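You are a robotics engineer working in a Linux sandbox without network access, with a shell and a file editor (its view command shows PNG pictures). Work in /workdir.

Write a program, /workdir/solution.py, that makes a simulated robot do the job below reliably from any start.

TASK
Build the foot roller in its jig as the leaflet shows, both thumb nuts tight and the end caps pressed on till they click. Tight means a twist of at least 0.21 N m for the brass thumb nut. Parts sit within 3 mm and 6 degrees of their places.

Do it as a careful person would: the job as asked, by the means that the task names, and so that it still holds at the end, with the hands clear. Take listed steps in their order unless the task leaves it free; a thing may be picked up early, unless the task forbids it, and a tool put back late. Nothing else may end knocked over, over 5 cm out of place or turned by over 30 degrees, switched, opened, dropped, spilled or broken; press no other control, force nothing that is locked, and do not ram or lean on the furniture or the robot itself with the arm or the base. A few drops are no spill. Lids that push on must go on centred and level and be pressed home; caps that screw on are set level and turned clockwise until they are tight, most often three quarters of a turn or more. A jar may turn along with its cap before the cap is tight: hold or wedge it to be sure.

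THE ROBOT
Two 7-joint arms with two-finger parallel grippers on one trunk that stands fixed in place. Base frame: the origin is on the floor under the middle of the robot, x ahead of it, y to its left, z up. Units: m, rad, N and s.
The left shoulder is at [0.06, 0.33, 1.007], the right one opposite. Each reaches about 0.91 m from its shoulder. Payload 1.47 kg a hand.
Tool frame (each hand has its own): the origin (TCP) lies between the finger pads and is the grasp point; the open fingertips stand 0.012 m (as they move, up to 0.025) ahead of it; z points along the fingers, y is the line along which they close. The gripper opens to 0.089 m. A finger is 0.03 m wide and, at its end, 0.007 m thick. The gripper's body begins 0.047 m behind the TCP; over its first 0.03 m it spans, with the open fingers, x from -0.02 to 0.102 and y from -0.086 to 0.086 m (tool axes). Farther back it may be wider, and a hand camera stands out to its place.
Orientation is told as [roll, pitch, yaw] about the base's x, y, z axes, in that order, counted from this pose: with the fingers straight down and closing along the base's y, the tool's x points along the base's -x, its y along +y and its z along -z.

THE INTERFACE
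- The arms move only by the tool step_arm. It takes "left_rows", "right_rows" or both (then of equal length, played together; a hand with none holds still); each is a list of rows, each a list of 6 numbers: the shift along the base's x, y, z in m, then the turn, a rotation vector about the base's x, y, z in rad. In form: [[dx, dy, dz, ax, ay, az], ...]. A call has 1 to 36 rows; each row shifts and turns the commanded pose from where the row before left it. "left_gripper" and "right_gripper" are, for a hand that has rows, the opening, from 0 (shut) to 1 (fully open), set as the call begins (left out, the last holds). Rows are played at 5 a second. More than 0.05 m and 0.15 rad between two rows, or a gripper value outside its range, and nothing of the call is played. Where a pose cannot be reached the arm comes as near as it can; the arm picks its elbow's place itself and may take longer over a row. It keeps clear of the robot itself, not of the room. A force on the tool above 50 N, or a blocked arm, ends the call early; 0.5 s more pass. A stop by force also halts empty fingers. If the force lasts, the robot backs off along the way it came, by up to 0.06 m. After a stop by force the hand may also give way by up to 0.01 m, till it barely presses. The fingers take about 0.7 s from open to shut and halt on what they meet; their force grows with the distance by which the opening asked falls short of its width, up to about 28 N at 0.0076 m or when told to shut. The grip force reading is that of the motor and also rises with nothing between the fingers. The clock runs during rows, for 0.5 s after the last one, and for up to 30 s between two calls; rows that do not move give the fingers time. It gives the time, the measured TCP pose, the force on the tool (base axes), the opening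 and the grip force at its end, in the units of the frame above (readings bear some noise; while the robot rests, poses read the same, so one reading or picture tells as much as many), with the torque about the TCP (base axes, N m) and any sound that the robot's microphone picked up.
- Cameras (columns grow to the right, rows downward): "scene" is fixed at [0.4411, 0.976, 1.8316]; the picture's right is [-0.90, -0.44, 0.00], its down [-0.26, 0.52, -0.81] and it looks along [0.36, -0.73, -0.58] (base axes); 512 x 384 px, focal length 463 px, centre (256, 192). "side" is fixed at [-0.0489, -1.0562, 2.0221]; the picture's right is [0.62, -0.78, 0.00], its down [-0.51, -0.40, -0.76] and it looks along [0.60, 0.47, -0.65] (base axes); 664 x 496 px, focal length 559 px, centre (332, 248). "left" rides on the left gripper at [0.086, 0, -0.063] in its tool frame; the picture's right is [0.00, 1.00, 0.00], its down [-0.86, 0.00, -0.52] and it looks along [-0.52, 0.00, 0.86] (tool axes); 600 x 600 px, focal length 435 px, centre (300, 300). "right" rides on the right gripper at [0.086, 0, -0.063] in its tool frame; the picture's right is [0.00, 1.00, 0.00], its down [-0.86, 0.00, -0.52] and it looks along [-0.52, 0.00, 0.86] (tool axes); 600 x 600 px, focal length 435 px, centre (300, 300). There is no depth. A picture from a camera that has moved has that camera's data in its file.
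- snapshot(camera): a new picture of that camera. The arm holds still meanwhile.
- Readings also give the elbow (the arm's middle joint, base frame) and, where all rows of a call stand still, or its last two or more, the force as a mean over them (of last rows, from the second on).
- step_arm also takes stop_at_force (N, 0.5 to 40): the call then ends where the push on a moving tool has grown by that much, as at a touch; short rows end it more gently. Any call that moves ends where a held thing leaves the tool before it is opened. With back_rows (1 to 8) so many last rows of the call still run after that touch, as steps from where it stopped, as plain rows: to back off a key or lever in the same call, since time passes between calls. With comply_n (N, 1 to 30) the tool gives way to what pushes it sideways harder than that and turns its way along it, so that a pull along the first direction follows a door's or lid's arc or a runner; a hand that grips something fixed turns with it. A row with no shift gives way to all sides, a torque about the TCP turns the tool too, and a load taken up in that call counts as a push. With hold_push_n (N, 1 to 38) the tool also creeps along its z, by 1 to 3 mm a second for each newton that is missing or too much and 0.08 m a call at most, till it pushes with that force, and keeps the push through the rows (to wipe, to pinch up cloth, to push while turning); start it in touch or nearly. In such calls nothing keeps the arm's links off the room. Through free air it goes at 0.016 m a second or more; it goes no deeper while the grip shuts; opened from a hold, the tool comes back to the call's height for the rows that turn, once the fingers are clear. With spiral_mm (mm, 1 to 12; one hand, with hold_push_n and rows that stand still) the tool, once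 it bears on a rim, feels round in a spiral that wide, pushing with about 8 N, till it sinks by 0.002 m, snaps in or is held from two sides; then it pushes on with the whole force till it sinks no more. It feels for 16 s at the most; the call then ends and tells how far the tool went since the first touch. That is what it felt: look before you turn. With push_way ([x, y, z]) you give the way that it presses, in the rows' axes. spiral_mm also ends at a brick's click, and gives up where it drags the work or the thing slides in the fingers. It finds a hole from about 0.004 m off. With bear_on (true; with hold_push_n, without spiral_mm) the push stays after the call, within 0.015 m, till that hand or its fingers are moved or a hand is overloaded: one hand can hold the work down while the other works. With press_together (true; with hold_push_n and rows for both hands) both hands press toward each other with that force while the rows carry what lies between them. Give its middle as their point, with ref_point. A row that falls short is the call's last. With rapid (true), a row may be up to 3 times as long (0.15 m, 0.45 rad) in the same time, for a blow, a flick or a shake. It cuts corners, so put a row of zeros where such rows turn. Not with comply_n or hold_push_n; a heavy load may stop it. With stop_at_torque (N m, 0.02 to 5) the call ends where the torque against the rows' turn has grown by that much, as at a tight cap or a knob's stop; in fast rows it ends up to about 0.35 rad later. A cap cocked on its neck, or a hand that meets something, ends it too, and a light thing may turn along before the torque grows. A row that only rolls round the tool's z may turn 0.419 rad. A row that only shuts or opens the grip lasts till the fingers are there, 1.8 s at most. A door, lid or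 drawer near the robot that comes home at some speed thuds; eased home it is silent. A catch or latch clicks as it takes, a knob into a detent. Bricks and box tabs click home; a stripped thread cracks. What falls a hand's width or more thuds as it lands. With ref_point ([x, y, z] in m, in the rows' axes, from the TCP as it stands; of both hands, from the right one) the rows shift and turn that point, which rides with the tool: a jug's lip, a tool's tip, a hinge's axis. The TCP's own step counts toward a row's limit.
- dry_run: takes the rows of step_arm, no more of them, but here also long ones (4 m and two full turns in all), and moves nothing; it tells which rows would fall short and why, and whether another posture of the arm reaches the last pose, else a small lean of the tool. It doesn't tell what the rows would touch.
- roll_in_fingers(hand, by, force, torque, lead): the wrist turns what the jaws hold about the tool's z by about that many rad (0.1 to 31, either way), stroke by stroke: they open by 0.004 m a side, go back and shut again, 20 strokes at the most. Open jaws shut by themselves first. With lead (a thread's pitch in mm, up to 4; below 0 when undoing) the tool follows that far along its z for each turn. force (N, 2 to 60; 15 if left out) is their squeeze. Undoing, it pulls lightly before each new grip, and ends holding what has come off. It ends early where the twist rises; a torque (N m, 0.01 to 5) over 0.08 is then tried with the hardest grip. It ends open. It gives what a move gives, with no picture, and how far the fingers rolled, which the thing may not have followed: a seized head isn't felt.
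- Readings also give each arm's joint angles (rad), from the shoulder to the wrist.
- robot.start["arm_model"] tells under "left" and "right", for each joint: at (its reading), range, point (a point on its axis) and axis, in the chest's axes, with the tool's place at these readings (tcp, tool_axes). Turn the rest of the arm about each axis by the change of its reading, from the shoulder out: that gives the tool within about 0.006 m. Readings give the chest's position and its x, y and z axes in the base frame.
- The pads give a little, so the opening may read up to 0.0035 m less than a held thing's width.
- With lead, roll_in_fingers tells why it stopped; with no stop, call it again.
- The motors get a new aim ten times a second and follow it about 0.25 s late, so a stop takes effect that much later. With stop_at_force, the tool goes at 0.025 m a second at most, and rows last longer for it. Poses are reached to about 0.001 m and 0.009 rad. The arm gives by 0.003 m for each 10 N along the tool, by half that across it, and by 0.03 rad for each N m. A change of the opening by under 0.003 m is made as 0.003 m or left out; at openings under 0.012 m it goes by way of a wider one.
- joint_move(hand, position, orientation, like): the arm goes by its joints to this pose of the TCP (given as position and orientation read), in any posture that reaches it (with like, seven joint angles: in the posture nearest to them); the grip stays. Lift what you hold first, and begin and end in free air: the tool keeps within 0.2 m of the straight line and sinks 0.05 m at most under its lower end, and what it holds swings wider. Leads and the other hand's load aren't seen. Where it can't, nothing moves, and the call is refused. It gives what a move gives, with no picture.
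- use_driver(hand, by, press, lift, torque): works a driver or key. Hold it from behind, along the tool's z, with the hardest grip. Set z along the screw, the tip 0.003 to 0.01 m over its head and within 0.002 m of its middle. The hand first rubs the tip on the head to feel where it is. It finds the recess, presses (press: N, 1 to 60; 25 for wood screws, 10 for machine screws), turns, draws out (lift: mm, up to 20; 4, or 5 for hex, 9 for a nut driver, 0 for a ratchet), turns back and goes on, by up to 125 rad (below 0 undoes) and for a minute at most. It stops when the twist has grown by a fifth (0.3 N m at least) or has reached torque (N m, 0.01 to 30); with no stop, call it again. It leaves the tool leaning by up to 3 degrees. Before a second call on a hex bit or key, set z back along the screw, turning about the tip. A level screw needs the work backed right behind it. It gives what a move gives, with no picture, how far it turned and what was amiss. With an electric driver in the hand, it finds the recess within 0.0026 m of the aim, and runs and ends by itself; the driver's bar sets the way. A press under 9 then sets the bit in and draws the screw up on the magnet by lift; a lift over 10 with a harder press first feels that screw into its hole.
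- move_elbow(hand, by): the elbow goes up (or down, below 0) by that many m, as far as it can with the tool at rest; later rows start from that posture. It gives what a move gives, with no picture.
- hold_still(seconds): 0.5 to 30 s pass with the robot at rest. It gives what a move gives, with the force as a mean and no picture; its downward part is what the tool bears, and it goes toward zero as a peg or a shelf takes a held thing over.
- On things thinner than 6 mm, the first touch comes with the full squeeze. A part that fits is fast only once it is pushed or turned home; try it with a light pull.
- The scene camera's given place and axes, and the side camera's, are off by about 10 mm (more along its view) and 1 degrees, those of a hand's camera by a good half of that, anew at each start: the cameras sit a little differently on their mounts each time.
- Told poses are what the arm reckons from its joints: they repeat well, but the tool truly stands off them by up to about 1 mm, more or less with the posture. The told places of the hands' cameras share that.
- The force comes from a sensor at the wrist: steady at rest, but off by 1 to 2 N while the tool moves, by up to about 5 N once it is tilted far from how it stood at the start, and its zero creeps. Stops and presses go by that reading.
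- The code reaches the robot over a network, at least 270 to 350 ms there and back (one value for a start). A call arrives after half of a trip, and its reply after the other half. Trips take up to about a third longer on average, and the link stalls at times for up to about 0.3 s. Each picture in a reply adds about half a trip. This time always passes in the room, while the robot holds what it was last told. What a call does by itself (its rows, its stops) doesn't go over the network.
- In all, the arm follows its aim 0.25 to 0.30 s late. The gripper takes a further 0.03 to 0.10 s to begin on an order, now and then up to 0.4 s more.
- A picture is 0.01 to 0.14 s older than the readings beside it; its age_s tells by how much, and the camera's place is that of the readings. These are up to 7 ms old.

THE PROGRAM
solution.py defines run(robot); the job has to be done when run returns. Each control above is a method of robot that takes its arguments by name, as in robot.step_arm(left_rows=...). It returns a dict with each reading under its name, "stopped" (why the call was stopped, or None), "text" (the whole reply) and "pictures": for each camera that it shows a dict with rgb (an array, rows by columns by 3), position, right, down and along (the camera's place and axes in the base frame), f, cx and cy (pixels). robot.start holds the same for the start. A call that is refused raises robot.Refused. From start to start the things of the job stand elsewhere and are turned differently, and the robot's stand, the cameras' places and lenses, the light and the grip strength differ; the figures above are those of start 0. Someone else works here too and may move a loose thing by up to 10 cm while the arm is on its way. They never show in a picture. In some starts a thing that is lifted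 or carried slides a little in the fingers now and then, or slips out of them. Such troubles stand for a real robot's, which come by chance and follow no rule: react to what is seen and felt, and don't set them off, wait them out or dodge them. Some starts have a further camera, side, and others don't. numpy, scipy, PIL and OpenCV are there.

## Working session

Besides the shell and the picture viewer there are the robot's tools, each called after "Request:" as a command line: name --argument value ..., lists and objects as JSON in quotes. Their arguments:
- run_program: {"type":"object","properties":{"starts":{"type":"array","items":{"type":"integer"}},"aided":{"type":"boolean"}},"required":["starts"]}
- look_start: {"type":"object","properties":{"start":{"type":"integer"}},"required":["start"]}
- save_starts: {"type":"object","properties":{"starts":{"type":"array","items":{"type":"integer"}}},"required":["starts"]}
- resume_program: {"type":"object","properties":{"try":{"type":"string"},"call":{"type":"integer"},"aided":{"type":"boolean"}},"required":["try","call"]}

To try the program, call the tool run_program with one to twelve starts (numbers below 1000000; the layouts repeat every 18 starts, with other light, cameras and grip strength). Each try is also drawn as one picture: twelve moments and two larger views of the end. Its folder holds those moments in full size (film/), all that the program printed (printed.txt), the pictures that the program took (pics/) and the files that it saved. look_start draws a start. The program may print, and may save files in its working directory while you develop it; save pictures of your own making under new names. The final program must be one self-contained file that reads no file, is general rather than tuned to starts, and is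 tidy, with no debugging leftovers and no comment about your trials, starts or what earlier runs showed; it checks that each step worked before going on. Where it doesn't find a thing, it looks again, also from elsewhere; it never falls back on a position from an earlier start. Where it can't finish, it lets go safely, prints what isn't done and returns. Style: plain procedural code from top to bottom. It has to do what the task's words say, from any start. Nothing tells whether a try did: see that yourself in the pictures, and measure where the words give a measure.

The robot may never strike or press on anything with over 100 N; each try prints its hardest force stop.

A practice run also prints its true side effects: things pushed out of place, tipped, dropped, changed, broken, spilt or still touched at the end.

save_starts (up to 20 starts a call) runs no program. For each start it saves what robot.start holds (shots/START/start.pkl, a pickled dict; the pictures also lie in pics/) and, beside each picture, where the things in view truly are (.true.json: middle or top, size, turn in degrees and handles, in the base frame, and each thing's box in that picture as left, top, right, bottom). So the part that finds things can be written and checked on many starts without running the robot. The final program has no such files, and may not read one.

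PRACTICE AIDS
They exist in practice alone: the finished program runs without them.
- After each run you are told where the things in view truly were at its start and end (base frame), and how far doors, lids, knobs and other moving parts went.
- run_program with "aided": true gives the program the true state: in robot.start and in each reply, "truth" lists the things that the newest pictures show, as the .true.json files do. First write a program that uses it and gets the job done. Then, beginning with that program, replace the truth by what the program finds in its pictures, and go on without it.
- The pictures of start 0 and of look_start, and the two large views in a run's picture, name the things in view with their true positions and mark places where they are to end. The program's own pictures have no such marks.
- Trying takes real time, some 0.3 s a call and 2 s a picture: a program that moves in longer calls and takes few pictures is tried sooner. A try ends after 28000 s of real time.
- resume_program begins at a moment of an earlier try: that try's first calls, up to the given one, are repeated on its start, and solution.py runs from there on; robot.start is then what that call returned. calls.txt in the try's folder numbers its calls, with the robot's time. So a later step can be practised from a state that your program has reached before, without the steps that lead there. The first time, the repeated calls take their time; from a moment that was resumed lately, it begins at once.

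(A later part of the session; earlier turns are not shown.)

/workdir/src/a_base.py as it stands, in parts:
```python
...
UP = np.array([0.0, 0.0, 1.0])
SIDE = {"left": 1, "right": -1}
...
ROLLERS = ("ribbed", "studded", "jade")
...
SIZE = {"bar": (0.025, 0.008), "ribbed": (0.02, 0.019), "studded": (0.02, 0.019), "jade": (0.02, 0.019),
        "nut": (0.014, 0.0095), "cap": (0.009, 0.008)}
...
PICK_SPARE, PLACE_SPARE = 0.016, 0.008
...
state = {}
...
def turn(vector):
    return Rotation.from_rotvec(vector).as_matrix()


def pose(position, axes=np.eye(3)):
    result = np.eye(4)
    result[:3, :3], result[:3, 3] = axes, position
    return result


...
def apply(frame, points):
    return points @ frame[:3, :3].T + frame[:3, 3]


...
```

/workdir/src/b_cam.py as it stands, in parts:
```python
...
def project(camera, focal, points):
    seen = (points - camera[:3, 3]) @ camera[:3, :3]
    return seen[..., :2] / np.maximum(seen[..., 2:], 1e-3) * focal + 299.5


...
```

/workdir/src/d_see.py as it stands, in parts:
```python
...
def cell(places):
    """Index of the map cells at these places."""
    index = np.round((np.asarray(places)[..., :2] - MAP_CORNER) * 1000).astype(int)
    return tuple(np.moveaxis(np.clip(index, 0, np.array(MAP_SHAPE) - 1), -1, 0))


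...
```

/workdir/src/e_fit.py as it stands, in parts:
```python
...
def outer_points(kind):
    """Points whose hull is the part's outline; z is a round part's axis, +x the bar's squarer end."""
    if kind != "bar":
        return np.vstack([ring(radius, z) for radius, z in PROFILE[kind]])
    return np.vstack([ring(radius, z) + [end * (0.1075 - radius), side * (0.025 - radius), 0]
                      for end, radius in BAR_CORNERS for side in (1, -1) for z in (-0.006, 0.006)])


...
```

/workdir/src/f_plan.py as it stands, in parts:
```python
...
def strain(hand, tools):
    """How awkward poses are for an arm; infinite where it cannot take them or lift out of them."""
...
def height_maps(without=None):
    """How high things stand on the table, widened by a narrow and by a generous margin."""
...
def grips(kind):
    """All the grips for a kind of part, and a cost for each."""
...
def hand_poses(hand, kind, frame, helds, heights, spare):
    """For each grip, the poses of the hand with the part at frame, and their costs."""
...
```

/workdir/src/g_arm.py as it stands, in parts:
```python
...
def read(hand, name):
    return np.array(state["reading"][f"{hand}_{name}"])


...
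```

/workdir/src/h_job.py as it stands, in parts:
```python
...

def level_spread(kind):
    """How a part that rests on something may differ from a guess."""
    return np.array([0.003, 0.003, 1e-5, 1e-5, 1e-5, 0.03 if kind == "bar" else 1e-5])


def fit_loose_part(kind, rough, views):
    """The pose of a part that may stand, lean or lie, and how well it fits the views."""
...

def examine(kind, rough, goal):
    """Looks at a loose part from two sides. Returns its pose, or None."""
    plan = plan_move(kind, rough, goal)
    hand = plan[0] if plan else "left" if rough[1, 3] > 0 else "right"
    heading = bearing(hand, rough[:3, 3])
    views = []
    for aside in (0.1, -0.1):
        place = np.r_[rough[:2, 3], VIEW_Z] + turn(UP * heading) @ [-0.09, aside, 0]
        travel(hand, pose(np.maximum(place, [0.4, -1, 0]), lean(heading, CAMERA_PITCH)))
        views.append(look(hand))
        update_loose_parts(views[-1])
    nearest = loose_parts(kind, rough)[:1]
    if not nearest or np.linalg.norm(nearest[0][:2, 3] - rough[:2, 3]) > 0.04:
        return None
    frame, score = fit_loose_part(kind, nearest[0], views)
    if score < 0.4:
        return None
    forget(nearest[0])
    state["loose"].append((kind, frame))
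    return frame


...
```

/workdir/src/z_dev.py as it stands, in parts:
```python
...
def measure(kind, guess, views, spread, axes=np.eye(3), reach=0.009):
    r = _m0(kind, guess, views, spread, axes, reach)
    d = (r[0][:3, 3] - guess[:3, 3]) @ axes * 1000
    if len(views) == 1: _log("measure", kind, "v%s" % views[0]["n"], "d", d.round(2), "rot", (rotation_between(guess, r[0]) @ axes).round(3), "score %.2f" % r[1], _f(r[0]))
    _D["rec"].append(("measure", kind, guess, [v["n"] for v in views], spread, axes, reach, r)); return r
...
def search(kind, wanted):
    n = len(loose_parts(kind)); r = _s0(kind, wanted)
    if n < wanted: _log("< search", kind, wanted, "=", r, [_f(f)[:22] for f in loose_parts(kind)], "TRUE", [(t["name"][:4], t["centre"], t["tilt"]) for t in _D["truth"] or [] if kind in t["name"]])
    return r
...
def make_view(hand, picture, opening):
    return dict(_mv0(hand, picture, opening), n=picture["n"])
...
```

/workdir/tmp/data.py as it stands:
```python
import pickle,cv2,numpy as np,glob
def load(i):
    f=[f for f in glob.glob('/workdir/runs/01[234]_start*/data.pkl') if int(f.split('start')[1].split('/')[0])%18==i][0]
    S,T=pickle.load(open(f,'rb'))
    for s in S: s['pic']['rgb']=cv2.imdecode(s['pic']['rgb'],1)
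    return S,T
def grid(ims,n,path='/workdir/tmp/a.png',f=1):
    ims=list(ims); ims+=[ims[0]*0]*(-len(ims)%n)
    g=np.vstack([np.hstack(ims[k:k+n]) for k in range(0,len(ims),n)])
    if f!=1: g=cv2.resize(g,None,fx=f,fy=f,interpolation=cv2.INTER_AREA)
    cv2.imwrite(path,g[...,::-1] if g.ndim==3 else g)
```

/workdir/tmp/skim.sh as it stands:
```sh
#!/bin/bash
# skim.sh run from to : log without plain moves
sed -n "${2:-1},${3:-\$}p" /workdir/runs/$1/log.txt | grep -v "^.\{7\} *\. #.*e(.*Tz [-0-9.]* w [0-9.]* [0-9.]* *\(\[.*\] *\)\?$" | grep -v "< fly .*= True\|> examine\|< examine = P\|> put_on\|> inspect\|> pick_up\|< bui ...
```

```bash
cd /workdir && n=$(grep -n "> tighten" runs/016_start65/log.txt | tail -1 | cut -d: -f1); sed -n "$n,\$p" runs/016_start65/log.txt | python3 -c "
import sys,re
out=[]
for l in sys.stdin:
    m=re.search(r'step_ (\d+) (g\S+)? *(\S+) (\S+) (\S+) e.*F \[(.*)\] Tz (\S+) w (\S+)',l)
    if m: out.append('%s%s:%s/%s/%s'%(m[1],(m[2] or '')[:1],m[7],m[8][3:],m[6].split(',')[2].strip()) if m[1]!='1' or m[2] else '%s/%s'%(m[7][1:],m[6].split(',')[2].strip()))
    elif 'final' in l: out.append('\n')
print(' '.join(out))
"; ls runs/016_start65 runs/016_start65/film | head -30 | tr '\n' ' '; grep -n "TRUE brass" runs/016_start65/log.txt
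```

```text
4:0.26/361/-0.5 3:0.1/361/-0.6 11:0.13/361/-0.1 1g:0.14/277/-0.1 11:0.25/27/-0.7 1g:0.23/357/-0.9 11:0.1/357/0.0 1g:0.15/277/-0.1 11:0.25/277/-0.6 1g:0.25/357/-0.6 11:0.12/357/0.1 1g:0.12/262/-0.3 11:0.23/262/-0.5 1g:0.24/357/-0.8 11:0.13/357/-0.3 1g:0.14/277/-0.2 11:0.29/277/-1.0 1g:0.32/357/-1.1 8:0.15/357/-0.4 
 .12/-0.4 .12/-0.4 .12/-0.4 .13/-0.5 .12/-0.4 .13/-0.3 .13/-0.4 .13/-0.4 1g:0.13/274/-0.4 .11/-0.4 .12/-0.2 .18/-0.5 .16/-0.5 .15/-0.5 .18/-0.5 .18/-0.4 .19/-0.3 .2/-0.6 .18/-0.5 .2/-0.5 .19/-0.7 .2/-0.5 .23/-0.6 .21/-0.7 .23/-0.7 .25/-0.4 .26/-0.5 .26/-0.2 .25/-0.6 .27/-0.9 .25/-0.6 .28/-0.7 .29/-0.6 .3/-0.6 .29/-0.9 .28/-0.8 .3/-0.9 .29/-0.8 .32/-0.7 .32/-0.3 .33/-0.9 .33/-0.9 .33/-0.7 .35/-0.7 .32/-0.8 .33/-0.6 .34/-0.6 .35/-0.8 .33/-0.8 .32/-0.3 .33/-0.6 .33/-0.6 1g:0.3/357/-0.7 
 8:0.1/357/-0.3 1g:0.11/274/0.0 11:0.3/274/-0.9 1g:0.29/361/-0.6 6:0.13/361/-0.3 
 .1/-0.2 .11/-0.3 .11/-0.2 .11/-0.2 .11/-0.3 .11/-0.3 .11/-0.3 .1/-0.4 1g:0.1/27/-0.2 .14/1.7 .12/1.5 .13/2.6 .17/1.9 .17/2.2 .17/1.7 .17/1.9 .19/0.7 .22/1.4 .24/0.0 .21/-0.6 .22/-0.6 .23/-0.2 .23/-0.4 .24/-0.5 .25/-0.4 .27/-0.2 .27/-0.5 .26/1.0 .27/1.7 .29/0.2 .29/-0.1 .29/-0.1 .31/0.5 .3/1.1 .31/0.5 .29/1.9 .3/1.7 .31/1.6 .31/1.9 .34/0.7 .33/2.4 .34/1.4 .29/1.9 .35/2.1 .35/3.0 .33/2.4 .33/2.8 .34/2.7 .34/1.9 .33/2.2 .35/2.0 .33/1.6 1g:0.29/357/-0.7 
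 8:0.09/357/-0.3 1g:0.11/277/-0.3 11:0.25/277/1.8 1g:0.23/365/1.1 11:0.14/365/-0.1 1g:0.12/274/0.3 11:0.28/27/-0.9 1g:0.3/357/-0.8 9:0.13/357/-0.3 
 .13/-0.3 .13/-0.2 .14/-0.2 .14/-0.3 .14/-0.2 .14/-0.3 .14/-0.4 .14/-0.3 1g:0.12/27/-0.2 .16/0.4 .16/-0.3 .15/0.1 .17/-0.2 .17/-0.4 .14/-0.5 .18/-0.2 .18/-0.6 .18/-0.4 .22/-0.2 .19/-0.5 .22/-0.5 .22/-0.6 .22/-0.5 .23/-0.5 .22/-0.5 .24/-0.4 .25/-0.6 .25/-0.6 .28/-0.6 .3/-0.5 .29/-0.5 .3/-0.7 .3/-0.7 .3/-0.5 .31/-0.4 .32/-0.6 .3/-0.7 .33/-0.5 .34/-0.5 .32/-0.4 .32/-0.7 .33/-0.5 .32/-0.5 .33/-0.4 .34/-0.4 .33/-0.5 .33/-0.4 .37/-0.9 .39/-0.7 .35/-0.8 .34/0.8 .37/2.0 1g:0.29/357/0.5 
 8:0.12/357/-0.4 1g:0.13/277/-0.2 11:0.24/274/1.0 1g:0.21/365/-0.1 11:0.1/365/-0.2 1g:0.12/277/-0.1 11:0.28/27/-0.5 1g:0.28/357/-0.6 6:0.08/357/0.0 
 .09/-0.1 .08/-0.2 .08/-0.1 .09/-0.1 .09/-0.2 .08/-0.2 .08/-0.2 .09/0.0 1g:0.1/277/0.3 .11/0.1 .14/-0.2 .14/-0.3 .15/-0.1 .17/-0.2 .17/0.0 .15/-0.1 .16/-0.3 .17/-0.1 .17/-0.2 .17/-0.3 .2/-0.5 .2/-0.5 .2/-0.4 .22/-0.3 .2/-0.4 .19/-0.3 .23/-0.4 .23/-0.4 .24/-0.3 .24/-0.5 .24/-0.5 .24/-0.5 .26/-0.4 .25/-0.3 .27/-0.6 .28/-0.7 .29/-0.1 .28/-0.8 .3/-0.4 .27/-0.4 .3/-0.6 .31/-0.4 .3/-0.3 .3/-0.4 .29/-0.4 .3/-0.6 .3/-0.8 .31/-0.2 .29/-0.5 .32/-0.2 .32/-0.3 .31/-0.3 1g:0.3/357/-0.6 
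 8:0.12/357/0.2 1g:0.09/27/0.5 11:0.25/27/1.2 1g:0.22/357/-0.2 11:0.09/361/-0.1 1g:0.1/277/-0.2 11:0.26/277/-0.3 1g:0.29/357/-0.5 7:0.09/361/0.5 
 .09/0.6 .09/0.5 .1/0.6 .09/0.7 .08/0.6 .08/0.5 .09/0.5 .09/0.5 1g:0.1/27/1.4 .1/3.0 .11/2.6 .12/2.5 .15/2.6 .14/2.8 .16/3.2 .17/2.7 .16/2.3 .18/2.5 .19/3.1 .19/2.8 .2/2.7 .23/2.7 .27/2.9 .24/2.5 .24/2.4 .27/2.8 .27/2.8 .27/2.8 .29/2.3 .3/2.1 .32/2.0 .29/2.3 .29/2.7 .31/2.4 .35/2.6 .32/2.6 .31/2.7 .34/2.3 .37/2.6 .35/2.3 .39/2.3 1g:0.3/357/1.5 
 4:0.27/357/-0.3
runs/016_start65: calls.txt film film.png log.txt p000.png p001.png p002.png p003.png p004.png p005.png p006.png p007.png p008.png p009.png p010.png p011.png p012.png p013.png p014.png p015.png p016.png p017.png p018.png p019.png p020.png p021.png p022.png p023.png p024.png 707: 708.5       TRUE brass thumb nut [0.558, -0.398, 0.759] tilt 0 in tool [-0.0088 -0.0009  0.02  ]
714: 714.2         TRUE brass thumb nut [0.612, -0.169, 0.95] tilt 0 in tool [-0.008  -0.0012  0.02  ]
```

View /workdir/runs/016_start65/film.png

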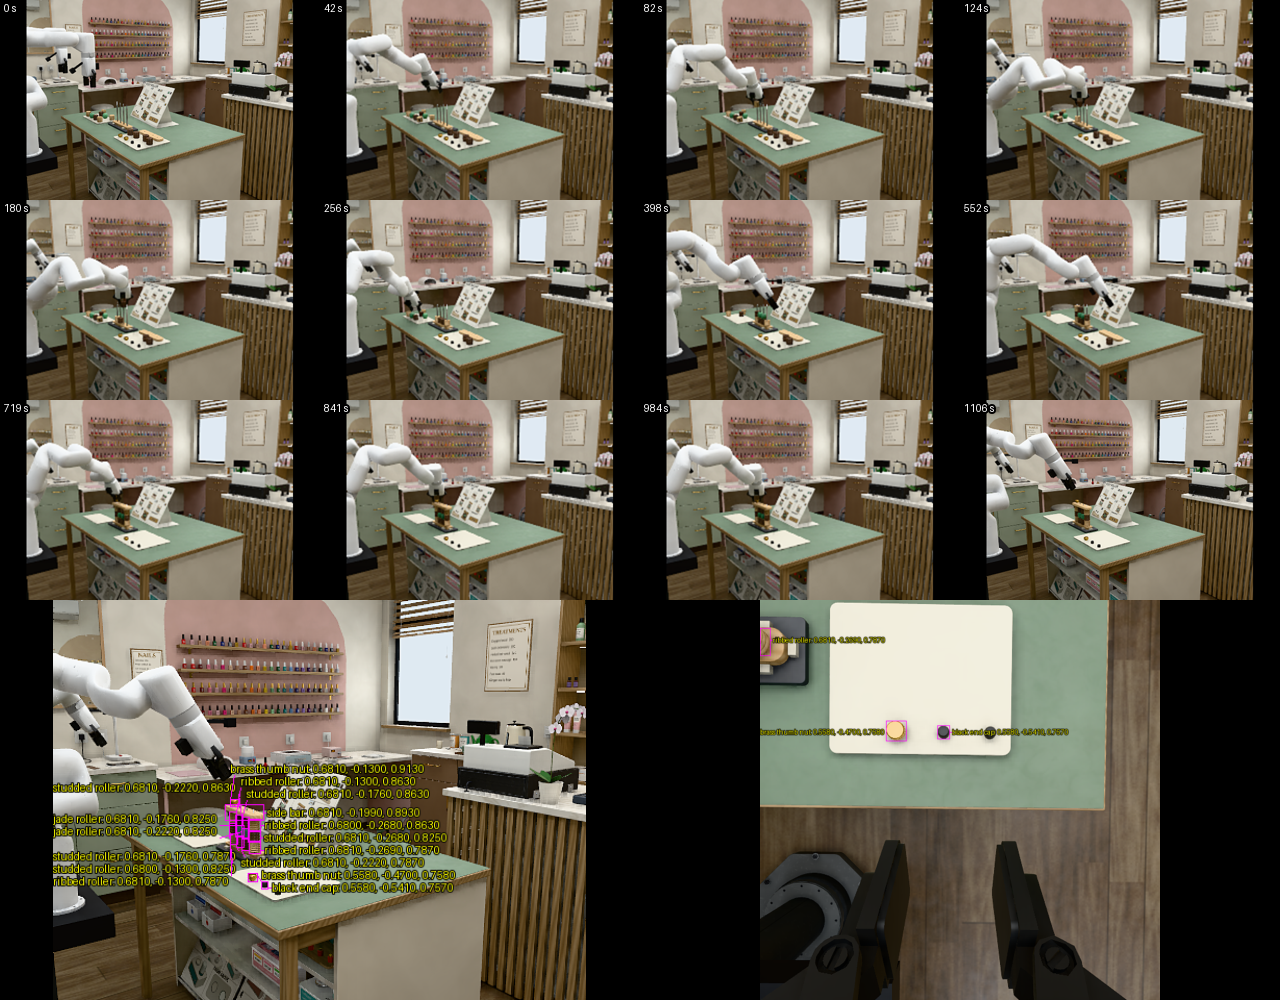

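```bash
cd /workdir
tmp/skim.sh 016_start60 1040 1068 150; echo ...;  tmp/skim.sh 016_start60 1325 1462 150 | grep -v "plan_move\|STOP.*force"
```

```text
1203.8 > build_in nut 3 0.916
1203.8 > bring nut 3 0.916 0
1203.8 < plan_move nut P(0.5785 -0.1195 0.7585|z 0.00 0.00 1.00) = (left,P(-0.0094 0.0000 0.0201|z 0.52 -0.00 -0.85),None) 
1215.5 < fit_loose_part nut P(0.5745 -0.1215 0.7585|z 0.00 0.00 1.00) = (P(0.5768 -0.1200 0.7477|z -0.07 -0.12 0.99),0.9468) 
1215.5 < plan_move nut P(0.5768 -0.1200 0.7477|z -0.07 -0.12 0.99) = None 
1215.5 < bring = None
1215.5 > bring nut 3 0.916 1
1215.5 < plan_move nut P(0.5768 -0.1200 0.7477|z -0.07 -0.12 0.99) = None 
1232.2 < fit_loose_part nut P(0.5770 -0.1230 0.7585|z 0.00 0.00 1.00) = (P(0.5767 -0.1188 0.7508|z 0.81 -0.16 -0.57),0.7877) 
1232.2 < plan_move nut P(0.5767 -0.1188 0.7508|z 0.81 -0.16 -0.57) = None 
1232.2 < bring = None
1232.2 > bring nut 3 0.916 2
...
1631.1 < fit_loose_part cap P(0.5572 -0.3428 0.7570|z 0.00 0.00 1.00) = (P(0.5599 -0.3414 0.7545|z 0.31 -0.05 0.95),0.6004) 
1638.8 measure cap v135 d [-0.81 0.69 0. ] rot [-0. -0. 0.] score 0.83 P(0.5591 -0.3407 0.7545|z 0.31 -0.05 0.95)
1645.5 TRUE black end cap [0.558, -0.341, 0.757] tilt 0 in tool [-0.0081 0.0003 0.0199]
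1645.5 measure cap v136 d [-2.54 0.75 0. ] rot [-0. -0. -0.] score 0.69 P(0.5565 -0.3401 0.7545|z 0.31 -0.04 0.95)
1645.5 < pick_up = P(-0.0099 -0.0004 0.0223|z 0.39 0.00 -0.92)
1652.3 < carry right cap = True 
1652.3 TRUE black end cap [0.61, -0.016, 0.949] tilt 18 in tool [-0.0081 0.0003 0.0206]
1652.3 < measure_rods {v137} (1,2) = True P(0.6798 0.0015 0.0004|z 0.00 0.00 1.00) 1.5751 
1652.3 measure cap v137 d [ 0. 0. -0.] rot [0. 0. 0.] score 0.72 P(0.6088 -0.0159 0.9467|z 0.00 0.00 1.00)
1652.3 measure cap v137 d [ 5.44 0.02 -4.59] rot [-0. 0.002 -0. ] score 0.95 P(0.6116 -0.0143 0.9531|z 0.00 -0.00 1.00)
1652.3 < inspect = P(-0.0045 -0.0003 0.0177|z 0.39 -0.00 -0.92)
1652.3 < put_on = False
1652.3 > lay_down right cap P(-0.0099 -0.0004 0.0223|z 0.39 0.00 -0.92) P(0.5599 -0.3414 0.7545|z 0.31 -0.05 0.95)
1659.1 < carry right cap = True 
1663.7 < lay_down = None
1663.7 < bring = None
1663.7 > bring cap 1 0.91 1
1674.8 < fit_loose_part cap P(0.5625 -0.3430 0.7570|z 0.00 0.00 1.00) = (P(0.5656 -0.3432 0.7525|z 0.68 -0.54 0.50),0.6367) 
1682.6 measure cap v140 d [-2.92 1.7 0. ] rot [ 0. 0. -0.] score 0.72 P(0.5627 -0.3415 0.7525|z 0.68 -0.54 0.50)
1689.1 TRUE black end cap [0.563, -0.343, 0.757] tilt 0 in tool [-0.006 0.0001 0.023 ]
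1689.1 measure cap v141 d [-6.52 5.75 0. ] rot [-0. -0. 0.] score 0.34 P(0.5564 -0.3370 0.7525|z 0.68 -0.54 0.50)
1689.1 < pick_up = P(-0.0139 -0.0005 0.0292|z 0.75 0.00 -0.66)
1696.7 < carry right cap = True 
1696.7 TRUE black end cap [0.612, -0.016, 0.95] tilt 60 in tool [-0.0062 0.0011 0.0229]
1696.7 < measure_rods {v142} (1,2) = True P(0.6784 0.0019 0.0001|z 0.00 0.00 1.00) 1.5755 
1696.7 measure cap v142 d [-0. -0. -0.] rot [-0. 0. -0.] score 0.31 P(0.6109 -0.0149 0.9400|z -0.00 0.01 1.00)
1696.7 measure cap v142 d [ 29.4 -0.01 -23.12] rot [-0. 0.112 -0. ] score 0.73 P(0.6126 -0.0136 0.9773|z -0.10 -0.05 0.99)
1696.7 < inspect = P(0.0155 -0.0005 0.0061|z 0.67 -0.00 -0.74)
1696.7 < put_on = False
1696.7 > lay_down right cap P(-0.0139 -0.0005 0.0292|z 0.75 0.00 -0.66) P(0.5656 -0.3432 0.7525|z 0.68 -0.54 0.50)
1703.5 < carry right cap = True 
1708.1 < lay_down = None
1708.1 < bring = None
1708.1 > bring cap 1 0.91 2
1719.0 < fit_loose_part cap P(0.5570 -0.4130 0.7570|z 0.00 0.00 1.00) = (P(0.5597 -0.4125 0.7540|z 0.25 -0.07 0.97),0.6391) 
1726.3 measure cap v145 d [-1.28 0.66 0.01] rot [-0. -0. -0.] score 0.86 P(0.5584 -0.4119 0.7540|z 0.25 -0.07 0.97)
1733.8 TRUE black end cap [0.574, -0.35, 0.757] tilt 0 in tool [-0.0087 -0.0638 0.0195]
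1733.8 measure cap v146 d [-3.01 0.65 0. ] rot [-0. -0. -0.] score 0.63 P(0.5553 -0.4112 0.7540|z 0.25 -0.08 0.97)
1733.8 < pick_up = P(-0.0104 0.0002 0.0220|z 0.39 0.00 -0.92)
1741.4 < carry right cap = True 
1741.4 TRUE side bar [0.679, 0.002, 0.893] tilt 0 in tool [0.0333 0.0215 0.099 ]
1741.4 < measure_rods {v147} (1,2) = True P(0.6797 0.0015 0.0005|z 0.00 0.00 1.00) 1.5749 
1741.4 measure cap v147 d [ 0. -0. 0.] rot [ 0. 0. -0.] score 0.63 P(0.6077 -0.0142 0.9472|z 0.00 0.00 1.00)
1741.4 measure cap v147 d [ 1.74 -0.01 -2.21] rot [-0. 0.169 -0. ] score 0.94 P(0.6083 -0.0138 0.9499|z -0.14 -0.08 0.99)
1741.4 < inspect = P(-0.0086 0.0002 0.0198|z 0.23 -0.00 -0.97)
1768.9 < feel_down = False
1771.7 < carry right cap = True 
1771.7 TRUE side bar [0.679, 0.002, 0.893] tilt 0 in tool [0.051 0.0229 0.0911]
1771.7 < measure_rods {v148} (1,2) = True P(0.6803 0.0012 0.0004|z 0.00 0.00 1.00) 1.5731 
1771.7 measure cap v148 d [-0. 0. -0.] rot [0. 0. 0.] score 0.63 P(0.6015 0.0044 0.9490|z 0.00 0.00 1.00)
1771.7 measure cap v148 d [-1.71 0. 1.15] rot [-0. 0.129 -0. ] score 0.70 P(0.6001 0.0040 0.9475|z -0.12 -0.03 0.99)
1771.7 < inspect = P(-0.0086 0.0002 0.0198|z 0.23 -0.00 -0.97)
```

```bash
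cd /workdir && cat > tmp/t5.py <<'E'
import re,glob,sys,numpy as np
for f in sorted(glob.glob('/workdir/runs/%s_*/log.txt'%sys.argv[1])):
    L=open(f).read().split('\n'); out=[]; ref=None; n=0
    for i,l in enumerate(L):
        if '> pick_up' in l: ref=None
        m=re.search(r'TRUE (\w+).* tilt (\d+) in tool \[(.*)\]',l)
        if m:
            p=np.array(m[3].split(),float)*1e3
            if ref is None: ref=p; n+=1
            else:
                if np.linalg.norm(p-ref)>1.9 or 2<int(m[2])<178: out.append('%s@%s d%s tilt %s'%(m[1],l[:6].strip(),(p-ref).round(0),m[2]))
                ref=p
        if 'left the tool' in l: out.append('OUT@'+l[:6].strip())
    print(f.split('/')[3],n,'; '.join(out))
E
python tmp/t5.py 016
```

```text
016_start55 17 ribbed@469.0 d[-1.  2. -1.] tilt 0; side@721.9 d[ 0.  0. -1.] tilt 3; brass@1437.4 d[104. 363. 143.] tilt 0
016_start57 17 jade@416.9 d[-1.  0.  1.] tilt 8; brass@1420.8 d[ 85. 401. 130.] tilt 0
016_start58 12 
016_start59 22 brass@1106.1 d[ 0.  0. -0.] tilt 37; brass@1137.0 d[ 0. -0. -0.] tilt 14; brass@1228.6 d[-0.  0.  1.] tilt 35; brass@1259.5 d[ 0. -0. -1.] tilt 10; brass@1352.8 d[-0. -0.  0.] tilt 32; brass@1383.6 d[ 0.  0. -0.] tilt 9; OUT@1439.4; brass@1480.4 d[ 0. -0.  0.] tilt 172; brass@1511.6 d[1. 1. 0.] tilt 172; brass@1612.0 d[1. 1. 1.] tilt 148; brass@1642.3 d[-0. -1. -0.] tilt 168; brass@1751.3 d[ 0.  0. -1.] tilt 163; brass@1782.7 d[0. 0. 0.] tilt 167; brass@1872.1 d[ 1.  0. -0.] tilt 169; brass@1903.8 d[-1. -0.  0.] tilt 170
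016_start60 22 OUT@108.1; studded@230.6 d[-1. -0.  2.] tilt 0; studded@622.7 d[-2. -2.  1.] tilt 0; side@831.3 d[-2. -1.  6.] tilt 0; OUT@878.0; brass@1337.7 d[ 0. -0.  0.] tilt 16; black@1652.3 d[0. 0. 1.] tilt 18; black@1696.7 d[-0.  1. -0.] tilt 60; side@1741.4 d[42. 85. 80.] tilt 0; side@1771.7 d[18.  1. -8.] tilt 0; black@1869.0 d[0. 1. 0.] tilt 60; black@1911.6 d[-0. -1. -0.] tilt 18
016_start62 7 OUT@60.2; studded@231.0 d[ 2.  1. -1.] tilt 0; studded@411.8 d[-8. -1.  5.] tilt 176
016_start64 13 jade@323.6 d[ 1.  1. -1.] tilt 173
016_start65 14 studded@116.9 d[3. 1. 0.] tilt 1; studded@170.8 d[ 2.  1. -0.] tilt 1; ribbed@228.0 d[-8. -0. 12.] tilt 0; studded@416.3 d[-3.  0. -1.] tilt 0; side@670.6 d[ 1. -0. -0.] tilt 5
016_start68 8 OUT@382.7
016_start69 17 brass@1421.2 d[  7. 405.  84.] tilt 0
016_start70 13 studded@473.8 d[ 2.  1. -1.] tilt 0; studded@701.1 d[ 1.  1. -1.] tilt 0
016_start71 17 brass@1402.2 d[ 18. 404.  91.] tilt 0
```

```bash
cd /workdir && cat tmp/dev.py && cat > tmp/rec.py <<'E'
from dev import *
import glob
def load_rec(run):
    R,st=pickle.load(open(f'/workdir/runs/{run}/rec.pkl','rb')); state.update(st)
    P={r[1]:r for r in R if r[0]=='pic'}
    return R,P,run
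def shot(D,n):
    r=D[1][n]; p=dict(r[3])
    p['rgb']=cv2.imdecode(p['rgb'],1) if p.get('rgb') is not None else cv2.imread(f'/workdir/runs/{D[2]}/p{n:03d}.png')
    return dict(pic=p,view=make_view(r[2],p,r[4]),hand=r[2],tool=r[5],jig=r[6],built=r[7],loose=r[8],width=r[4],truth=r[9])
def runs(*pre): return [p.split('/')[-2] for q in pre for p in sorted(glob.glob(f'/workdir/runs/{q}_*/rec.pkl'))]
COL=np.array([(0,160,0),(255,255,255),(0,0,0),(255,200,120),(120,60,0),(0,255,200),(255,255,0),(90,90,255)],np.uint8)
def crop(s,kind,frames,size=160,mat=True,half=None):
    v=s['view']; c=project(v['camera'],v['focal'],frames[0][:3,3]); h=half or int(2.2*max(SIZE[kind][0],.11 if kind=='bar' else 0)*435/np.linalg.norm(v['camera'][:3,3]-frames[0][:3,3]))//(2 if kind=='bar' else 1)
    k=size/(2*h); M=np.array([[k,0,-k*(c[0]-h)],[0,k,-k*(c[1]-h)]]); out=[]
    for im in [s['pic']['rgb']]+([COL[v['material']]] if mat else []):
        o=cv2.warpAffine(im,M,(size,size))
        for F,col in zip(frames,[(255,0,0),(0,0,255),(255,0,255)]):
            px=project(v['camera'],v['focal'],apply(F,outer_points(kind)))@M[:,:2].T+M[:,2]
            if im is not s['pic']['rgb'] or not mat: cv2.polylines(o,[(cv2.convexHull(px.astype(np.float32))*16).astype(np.int32)],True,col,1,cv2.LINE_AA,4)
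        out.append(o)
    return np.vstack(out)
def sheet(ims,n,name='a'):
    ims=ims+[np.zeros_like(ims[0])]*(-len(ims)%n)
    cv2.imwrite(f'/workdir/tmp/{name}.png',np.vstack([np.hstack(ims[i:i+n]) for i in range(0,len(ims),n)])[...,::-1])
def true_near(s,kind,p):
    T=[t for t in s['truth'] or [] if {'nut':'nut','cap':'cap','bar':'bar'}.get(kind,kind) in t['name']]
    t=min(T,key=lambda t:np.linalg.norm(t['centre']-p),default=None)
    return t if t is not None and np.linalg.norm(t['centre']-p)<.03 else None
E
cd tmp && python - <<'E'
from rec import *
ims=[]
for run,ns,kind in (('016_start60',(133,134,135,136,137),'cap'),('016_start59',(101,102,103),'nut')):
    D=load_rec(run)
    for n in ns:
        s=shot(D,n); m=[r for r in D[0] if r[0]=='measure' and n in r[3]][0]
        t=true_near(s,kind,m[2][:3,3]); ims.append(crop(s,kind,[pose(t['centre'])]))
print(t)
sheet(ims,8)
E
```

```text
import sys,time,glob; sys.path.insert(0,'/workdir/tmp')
from data import *
exec(''.join(open(f).read() for f in sorted(glob.glob('/workdir/src/[a-f]_*.py'))))
np.set_printoptions(precision=3,suppress=True,linewidth=200)
cal=pickle.load(open('/workdir/tmp/cal.pkl','rb'))
def kind_of(n): return next((k for k in SIZE if k in n),None) if 'board' not in n else None
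def setup(i):
    S,T=load(i)
    for h in SIDE: state[h]=dict(mount=cal[i,h][0],lookup=material_lookup(cal[i,h][1]),failed=[])
    state.update(tray=np.zeros(MAP_SHAPE,np.uint8),built=[],loose=[],reading={'chest position':[0,0,1.0067]})
    state['table']=np.zeros(MAP_SHAPE,np.uint8); state['leaflet']=np.zeros(MAP_SHAPE,np.uint8)
    for s in S: s['view']=make_view(s['hand'],s['pic'],s['width'])
    return S,T
def draw(s,kind,P,txt='',N=200):
    v=s['view']; c=P[:3,3]; u=project(v['camera'],435,c); r=(SIZE[kind][0]*1.9 if kind!='bar' else .12)*435/np.linalg.norm(v['camera'][:3,3]-c)
    k=2*r/N; im=cv2.warpAffine(s['pic']['rgb'],np.array([[k,0,u[0]-r],[0,k,u[1]-r]]),(N,N),flags=cv2.WARP_INVERSE_MAP|cv2.INTER_CUBIC)
    for f in (outline_points,hole_points):
        for q in (project(v['camera'],435,apply(P,f(kind,P,v)[0]))-u+r)/k: cv2.circle(im,(int(round(q[0])),int(round(q[1]))),0,(255,0,0),-1)
    cv2.putText(im,txt,(2,12),0,.45,(255,0,255),1); return im
def true_of(s):
    return min([t for t in s['truth'] if t['name']==s['tag'][1]] or [None],key=lambda t:t and np.linalg.norm(np.subtract(t['centre'],s['tag'][2])))
{'name': 'brass thumb nut', 'centre': [0.61, -0.27, 0.758], 'size': [0.028, 0.027, 0.019], 'yaw': 80.0, 'tilt': 0, 'foot_top_z': [0.749, 0.768]}
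```

View /workdir/tmp/a.png

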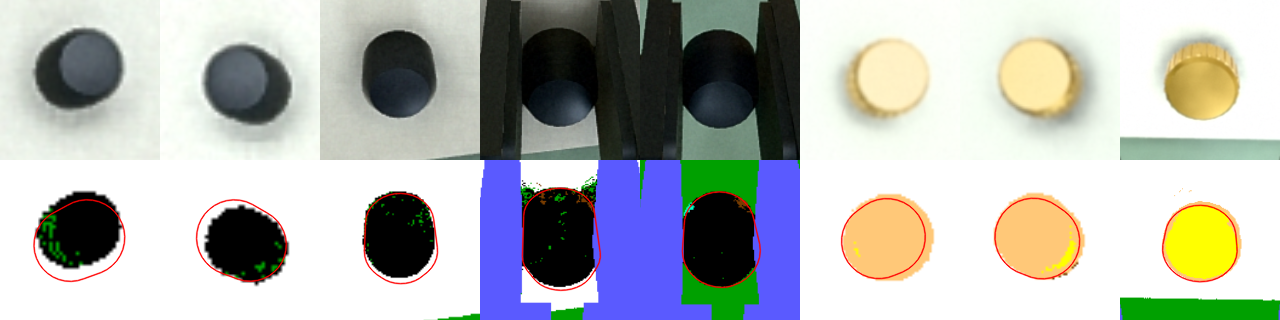

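```bash
cd /workdir && for s in 57 60; do grep -B4 -A3 "REFUSED" runs/016_start$s/log.txt | grep "REFUSED\|> inspect\|> feel\|< fly\|dry_run\|> lay\|> pick\|> is_in\|joint" | sed 's/  */ /g' | cut -c1-230; echo; done; cd tmp; python - <<'E'
from rec import *
D=load_rec('016_start62'); s=shot(D,41)
state.update(jig=s['jig'],built=s['built'],loose=s['loose'],reading={'chest position':[0,0,1.0067]})
for h in SIDE: state[h]['failed']=[]
F=pose([.8106,.0655,.76],turn(UP*.5)@turn([0,np.pi/2,0]))
old=min(state['loose'],key=lambda e:np.linalg.norm(e[1][:3,3]-F[:3,3]))[1]
H=height_maps(old); helds,ease=grips('ribbed')
for h in SIDE:
    T,C=hand_poses(h,'ribbed',F,helds,H,PICK_SPARE); S=strain(h,T)
    print(h,np.isfinite(S).sum(1),np.isfinite(C).sum(1))
im=np.clip((H[0]-.74)*1500,0,255).astype(np.uint8); im=cv2.cvtColor(im,cv2.COLOR_GRAY2BGR); c=cell(F[:3,3]); cv2.circle(im,(int(c[1]),int(c[0])),20,(0,0,255),1)
cv2.imwrite('a.png',np.hstack([cv2.resize(im[150:750,600:1300][::-1,::-1],(600,500)),cv2.resize(s['pic']['rgb'][...,::-1],(500,500))]))
E
```

```text
 689.2 > is_in_place right ribbed 3 0.863
 691.2 !! REFUSED joint_move it found no way there; nothing moved
 694.5 < fly right P(0.5108 -0.2187 0.9950|z 0.72 0.00 -0.70|x 0.70 -0.00 0.72) = True cpu 0.0

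 464.3 > inspect right studded P(0.0005 0.0016 0.0159|z 0.90 0.00 -0.44|x 0.44 -0.00 0.90) P(0.6675 -0.0774 0.9015|z 0.64 0.64 -0.44|x 0.31 0.31 0.90)
 467.8 !! REFUSED joint_move it found no way there; nothing moved
 473.2 < fly right P(0.6109 -0.1340 0.9675|z 0.64 0.64 -0.44|x 0.31 0.31 0.90) = True cpu 0.0
 500.8 > inspect right studded P(0.0005 0.0016 0.0159|z 0.90 0.00 -0.44|x 0.44 -0.00 0.90) P(0.6681 -0.0785 0.9007|z 0.64 0.64 -0.44|x 0.31 0.31 0.90)
 502.3 !! REFUSED joint_move it found no way there; nothing moved
 505.7 < fly right P(0.6116 -0.1350 0.9675|z 0.64 0.64 -0.44|x 0.31 0.31 0.90) = True cpu 0.0

left [0 0 0 0 2 2 3 3 3 4 3 3 3 3 0 1 3 3 3 3] [0 0 0 0 0 0 0 0 0 0 0 0 0 0 0 0 0 0 0 0]
right [0 0 0 0 0 0 0 0 0 0 0 0 0 0 0 1 5 5 0 0] [0 0 0 0 0 0 0 0 0 0 0 0 0 0 0 0 0 0 0 0]
```

View /workdir/tmp/a.png

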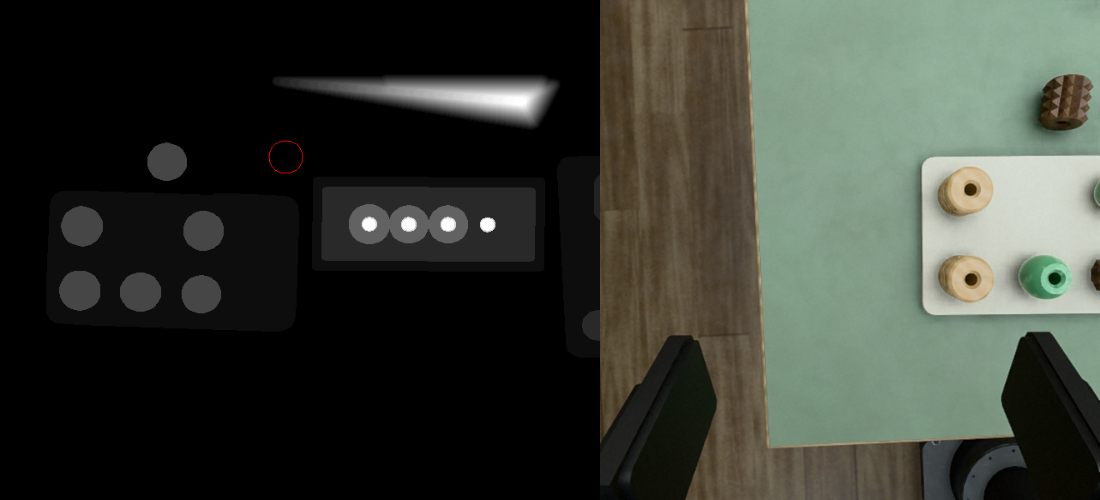

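```bash
cd /workdir/tmp && cat > mk_ex.py <<'E'
from rec import *
X=[]
for run in runs(*sys.argv[1:]):
    D=load_rec(run); seen=set()
    for r in D[0]:
        if r[0]=='measure' and len(r[3])==2 and tuple(r[3]) not in seen:
            seen.add(tuple(r[3])); tr=D[1][r[3][1]][9]
            t=true_near(dict(truth=tr),r[1],r[2][:3,3])
            X.append((run,r[1],r[2],r[3],t))
pickle.dump(X,open('ex.pkl','wb')); print(len(X))
import collections
print(collections.Counter((x[1],None if x[4] is None else x[4]['tilt']) for x in X))
E
python mk_ex.py 016 && python - <<'E'
from rec import *
X=pickle.load(open('ex.pkl','rb')); cur=None; res={}
for run,kind,G,ns,t in X:
    if t is None or t['tilt'] or kind not in('ribbed','jade','nut'): continue
    if run!=cur: D=load_rec(run); cur=run
    for n in ns:
        s=shot(D,n); F,sc=measure(kind,pose(t['centre']),[s['view']],level_spread(kind) if 'level_spread' in globals() else np.array([.003,.003,1e-5,1e-5,1e-5,1e-5]))
        res.setdefault((run,s['hand']),[]).append(np.r_[((F[:3,3]-t['centre'])@s['view']['camera'][:3,:3])[:2]*1e3])
for k,v in res.items():
    v=np.array(v); print(k[0][4:],k[1],len(v)//2,'A',v[::2].mean(0).round(1),'B',v[1::2].mean(0).round(1),'sd',np.r_[v[::2]-v[::2].mean(0),v[1::2]-v[1::2].mean(0)].std(0).round(1))
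E
```

```text
218
Counter({('studded', 0): 66, ('ribbed', 0): 45, ('nut', 0): 25, ('jade', 0): 21, ('bar', 0): 19, ('studded', 90): 9, ('cap', 0): 8, ('nut', 180): 7, ('cap', None): 6, ('ribbed', 90): 3, ('jade', 83): 2, ('studded', None): 2, ('studded', 18): 1, ('jade', 97): 1, ('ribbed', 17): 1, ('ribbed', 20): 1, ('ribbed', 180): 1})
start55 right 7 A [ 0.4 -0.5] B [-0.4 -0.7] sd [0.3 0.3]
start55 left 1 A [ 1.7 -0.8] B [ 1.5 -1.5] sd [0. 0.]
start57 right 5 A [ 1.1 -1.6] B [-0.4 -1.9] sd [0.7 0.4]
start57 left 2 A [0.5 0.2] B [ 0.6 -0.3] sd [0.1 0.1]
start58 left 6 A [1.5 1.5] B [0.6 0.6] sd [0.3 0.3]
start58 right 1 A [ 0.1 -0.6] B [-1.4 -1.7] sd [0. 0.]
start59 left 7 A [0.8 0.5] B [0.4 0.2] sd [0.3 0.3]
start59 right 3 A [ 1.6 -0.5] B [ 0.3 -0.4] sd [0.3 0.2]
start60 left 7 A [ 0.6 -0.2] B [ 0.6 -0.2] sd [0.3 0.3]
start60 right 11 A [-0.3 -2.6] B [1.2 0.4] sd [0.3 0.2]
start62 right 2 A [ 2.3 -0.8] B [ 0.3 -1.3] sd [0.6 0.3]
start62 left 1 A [1.7 0.1] B [ 1.4 -0.1] sd [0. 0.]
start64 left 4 A [2.1 0.1] B [1.5 0.6] sd [0.2 0.4]
start64 right 1 A [-0.3  0.2] B [-1.6 -0.1] sd [0. 0.]
start65 right 6 A [ 0.3 -1.5] B [-1.9 -2.4] sd [0.5 0.2]
start68 right 1 A [1.5 1. ] B [1.7 0.9] sd [0. 0.]
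start68 left 4 A [1.3 0.8] B [0.7 1. ] sd [0.3 0.4]
start69 left 5 A [0.4 0.1] B [ 0.  -0.1] sd [0.2 0.2]
start69 right 3 A [ 0.6 -2.6] B [-0.3 -3. ] sd [0.2 0.2]
start70 right 1 A [ 0.9 -0.7] B [-0.5 -1.5] sd [0. 0.]
start70 left 5 A [1.1 1.1] B [0.6 0.8] sd [0.1 0.1]
start71 right 2 A [ 0.5 -1.4] B [-0.1 -1.2] sd [0.5 0.5]
start71 left 6 A [1.  0.7] B [0.7 0.5] sd [0.4 0.3]
```

```bash
cd /workdir/tmp && cat > t6.py <<'E'
from rec import *
src=open('../src/h_job.py').read(); exec(src[src.index('def level_spread'):src.index('def examine')])
X=pickle.load(open('ex.pkl','rb')); cur=None; good={}
for run,kind,G,ns,t in X:
    if t is None or (len(sys.argv)>1 and kind not in sys.argv[1:]): continue
    if run!=cur: D=load_rec(run); cur=run
    S=[shot(D,n) for n in ns]; F,sc=fit_loose_part(kind,G,[s['view'] for s in S])
    tilt=np.degrees(np.arccos(np.clip(F[2,2],-1,1))); tt=t['tilt']
    if kind in ROLLERS: tilt,tt=min(tilt,180-tilt),min(tt,180-tt)
    e=(F[:3,3]-t['centre'])*1e3
    if abs(tilt-tt)>2 or np.abs(e).max()>3.5: print(run[4:],kind,ns,'true',t['centre'],tt,'fit %.0f'%tilt,e.round(1),'%.2f'%sc)
    else: good.setdefault((kind,tt),[]).append(sc)
for k,v in good.items(): print(k,len(v),'min %.2f med %.2f'%(min(v),np.median(v)))
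E
python t6.py
```

```text
start55 bar [80, 81] true [0.76, -0.505, 0.757] 0 fit 4 [1.  0.2 1.6] 0.91
start57 jade [46, 47] true [0.531, 0.194, 0.759] 83 fit 90 [ 2.2 -0.5  1. ] 0.89
start59 nut [95, 96] true [0.608, -0.27, 0.758] 0 fit 34 [ 1.7 -0.7  4. ] 0.86
start59 nut [101, 102] true [0.61, -0.27, 0.758] 0 fit 35 [ 1.9 -1.3  3.6] 0.84
start59 nut [107, 108] true [0.616, -0.268, 0.758] 0 fit 36 [ 1.9 -1.1  3.5] 0.89
start59 nut [116, 117] true [0.651, -0.297, 0.758] 180 fit 9 [-0.5  0.  -1.8] 0.83
start59 nut [122, 123] true [0.651, -0.296, 0.758] 180 fit 141 [-2.1 -0.4  2.2] 0.76
start59 nut [124, 125] true [0.651, -0.296, 0.758] 180 fit 31 [ 1.7 -1.1 -1.6] 0.72
start59 nut [130, 131] true [0.652, -0.296, 0.758] 180 fit 145 [-2.6 -0.4  3.2] 0.83
start59 nut [132, 133] true [0.652, -0.296, 0.758] 180 fit 140 [-2.4 -1.   4.2] 0.79
start59 nut [134, 135] true [0.652, -0.296, 0.758] 180 fit 17 [-1.3 -0.7 -2.4] 0.77
start59 nut [140, 141] true [0.649, -0.297, 0.758] 180 fit 12 [-0.6 -0.7 -2.7] 0.78
start60 nut [98, 99] true [0.558, -0.199, 0.758] 0 fit 55 [1.8 0.6 1.5] 0.66
start60 nut [105, 106] true [0.577, -0.12, 0.749] 0 fit 123 [-0.4  1.   2.4] 0.79
start60 nut [112, 113] true [0.577, -0.12, 0.749] 0 fit 8 [-0.2 -0.  -1.3] 0.95
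start60 nut [114, 115] true [0.577, -0.12, 0.749] 0 fit 125 [-0.3  1.2  1.8] 0.79
start60 nut [116, 117] true [0.577, -0.12, 0.749] 0 fit 125 [-0.3  0.9  2.7] 0.79
start60 nut [118, 119] true [0.577, -0.12, 0.749] 0 fit 127 [-0.2  1.4  2.7] 0.77
start60 nut [120, 121] true [0.577, -0.12, 0.749] 0 fit 123 [-0.4  0.8  1.9] 0.78
start60 nut [122, 123] true [0.577, -0.12, 0.749] 0 fit 124 [-0.2  0.9  2.4] 0.79
start60 nut [124, 125] true [0.577, -0.12, 0.749] 0 fit 124 [-0.   1.2  1.7] 0.74
start60 nut [126, 127] true [0.577, -0.12, 0.749] 0 fit 125 [-0.2  1.1  2.3] 0.78
start60 nut [128, 129] true [0.577, -0.12, 0.749] 0 fit 16 [ 1.5  1.  -1.5] 0.78
start60 cap [133, 134] true [0.558, -0.341, 0.757] 0 fit 18 [ 1.9 -0.4 -2.5] 0.60
start60 cap [138, 139] true [0.563, -0.342, 0.757] 0 fit 60 [ 2.6 -1.2 -4.5] 0.64
start60 cap [149, 150] true [0.574, -0.35, 0.757] 0 fit 59 [ 1.9 -1.4 -4.1] 0.65
start60 cap [154, 155] true [0.583, -0.358, 0.757] 0 fit 18 [ 1.7 -0.9 -1.7] 0.62
start64 jade [37, 38] true [0.748, 0.254, 0.759] 83 fit 90 [-0.8 -2.1  1. ] 0.88
start65 bar [79, 80] true [0.71, -0.505, 0.757] 0 fit 5 [1.7 0.7 3. ] 0.90
start70 bar [96, 97] true [0.66, -0.455, 0.757] 0 fit 6 [ 0.9 -0.2  2.1] 0.88
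start70 bar [98, 99] true [0.66, -0.455, 0.757] 0 fit 5 [ 0.8 -0.2  1.9] 0.90
start70 bar [100, 101] true [0.66, -0.455, 0.757] 0 fit 6 [ 0.8 -0.3  1.9] 0.89
start70 bar [102, 103] true [0.66, -0.455, 0.757] 0 fit 7 [ 0.9 -0.5  2.1] 0.87
start70 bar [104, 105] true [0.66, -0.455, 0.757] 0 fit 7 [ 0.9 -0.1  1.8] 0.87
start70 bar [106, 107] true [0.66, -0.455, 0.757] 0 fit 6 [ 0.9 -0.2  2.4] 0.87
start70 bar [108, 109] true [0.66, -0.455, 0.757] 0 fit 6 [ 0.8 -0.6  2.3] 0.88
start70 bar [110, 111] true [0.66, -0.455, 0.757] 0 fit 6 [ 0.9 -0.3  2. ] 0.88
start70 bar [112, 113] true [0.66, -0.455, 0.757] 0 fit 5 [ 0.6 -0.3  2.1] 0.89
start70 bar [114, 115] true [0.66, -0.455, 0.757] 0 fit 6 [ 0.9 -0.4  2.1] 0.89
('ribbed', 0) 46 min 0.91 med 0.95
('studded', 0) 66 min 0.69 med 0.85
('jade', 0) 21 min 0.88 med 0.91
('nut', 0) 11 min 0.62 med 0.97
('cap', 0) 4 min 0.88 med 0.93
('jade', 83) 1 min 0.84 med 0.84
('bar', 0) 7 min 0.88 med 0.93
('studded', 18) 1 min 0.85 med 0.85
('studded', 90) 9 min 0.72 med 0.84
('ribbed', 90) 3 min 0.89 med 0.90
('ribbed', 17) 1 min 0.96 med 0.96
('ribbed', 20) 1 min 0.93 med 0.93
```

```bash
cd /workdir/tmp && python - <<'E'
from rec import *
ims=[]
for run,ns,kind in (('016_start60',(98,99,105,106,114,115),'nut'),('016_start59',(116,117,118,119,120),'nut')):
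    D=load_rec(run)
    for n in ns:
        s=shot(D,n); m=[r for r in D[0] if r[0]=='measure' and n in r[3]][0]
        t=true_near(s,kind,m[2][:3,3]); ims.append(crop(s,kind,[pose(t['centre'],turn([np.pi*(t['tilt']>90),0,0]))],116))
sheet(ims,11)
E
```

```text
(no output)
```

View /workdir/tmp/a.png

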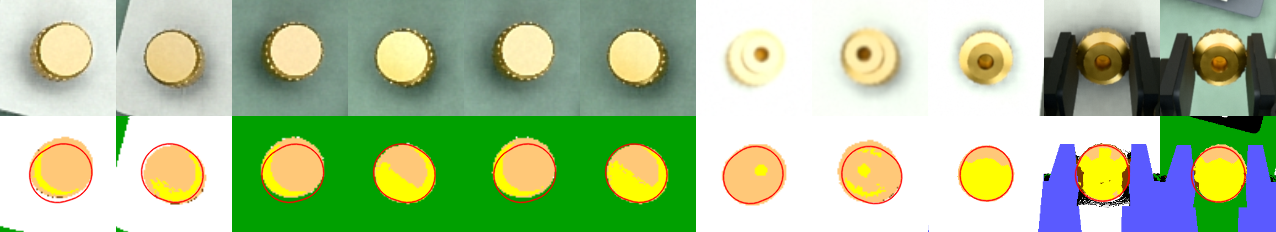

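```bash
cd /workdir/tmp
python - <<'E'
from rec import *
ims=[]
for run,ns in (('016_start64',(85,86)),('016_start68',(63,64))):
    D=load_rec(run)
    for n in ns:
        s=shot(D,n); ims.append(np.vstack([cv2.resize(im[100:450,125:475],(300,300)) for im in (s['pic']['rgb'],COL[s['view']['material']])]))
sheet(ims,4)
E
```

```text
(no output)
```

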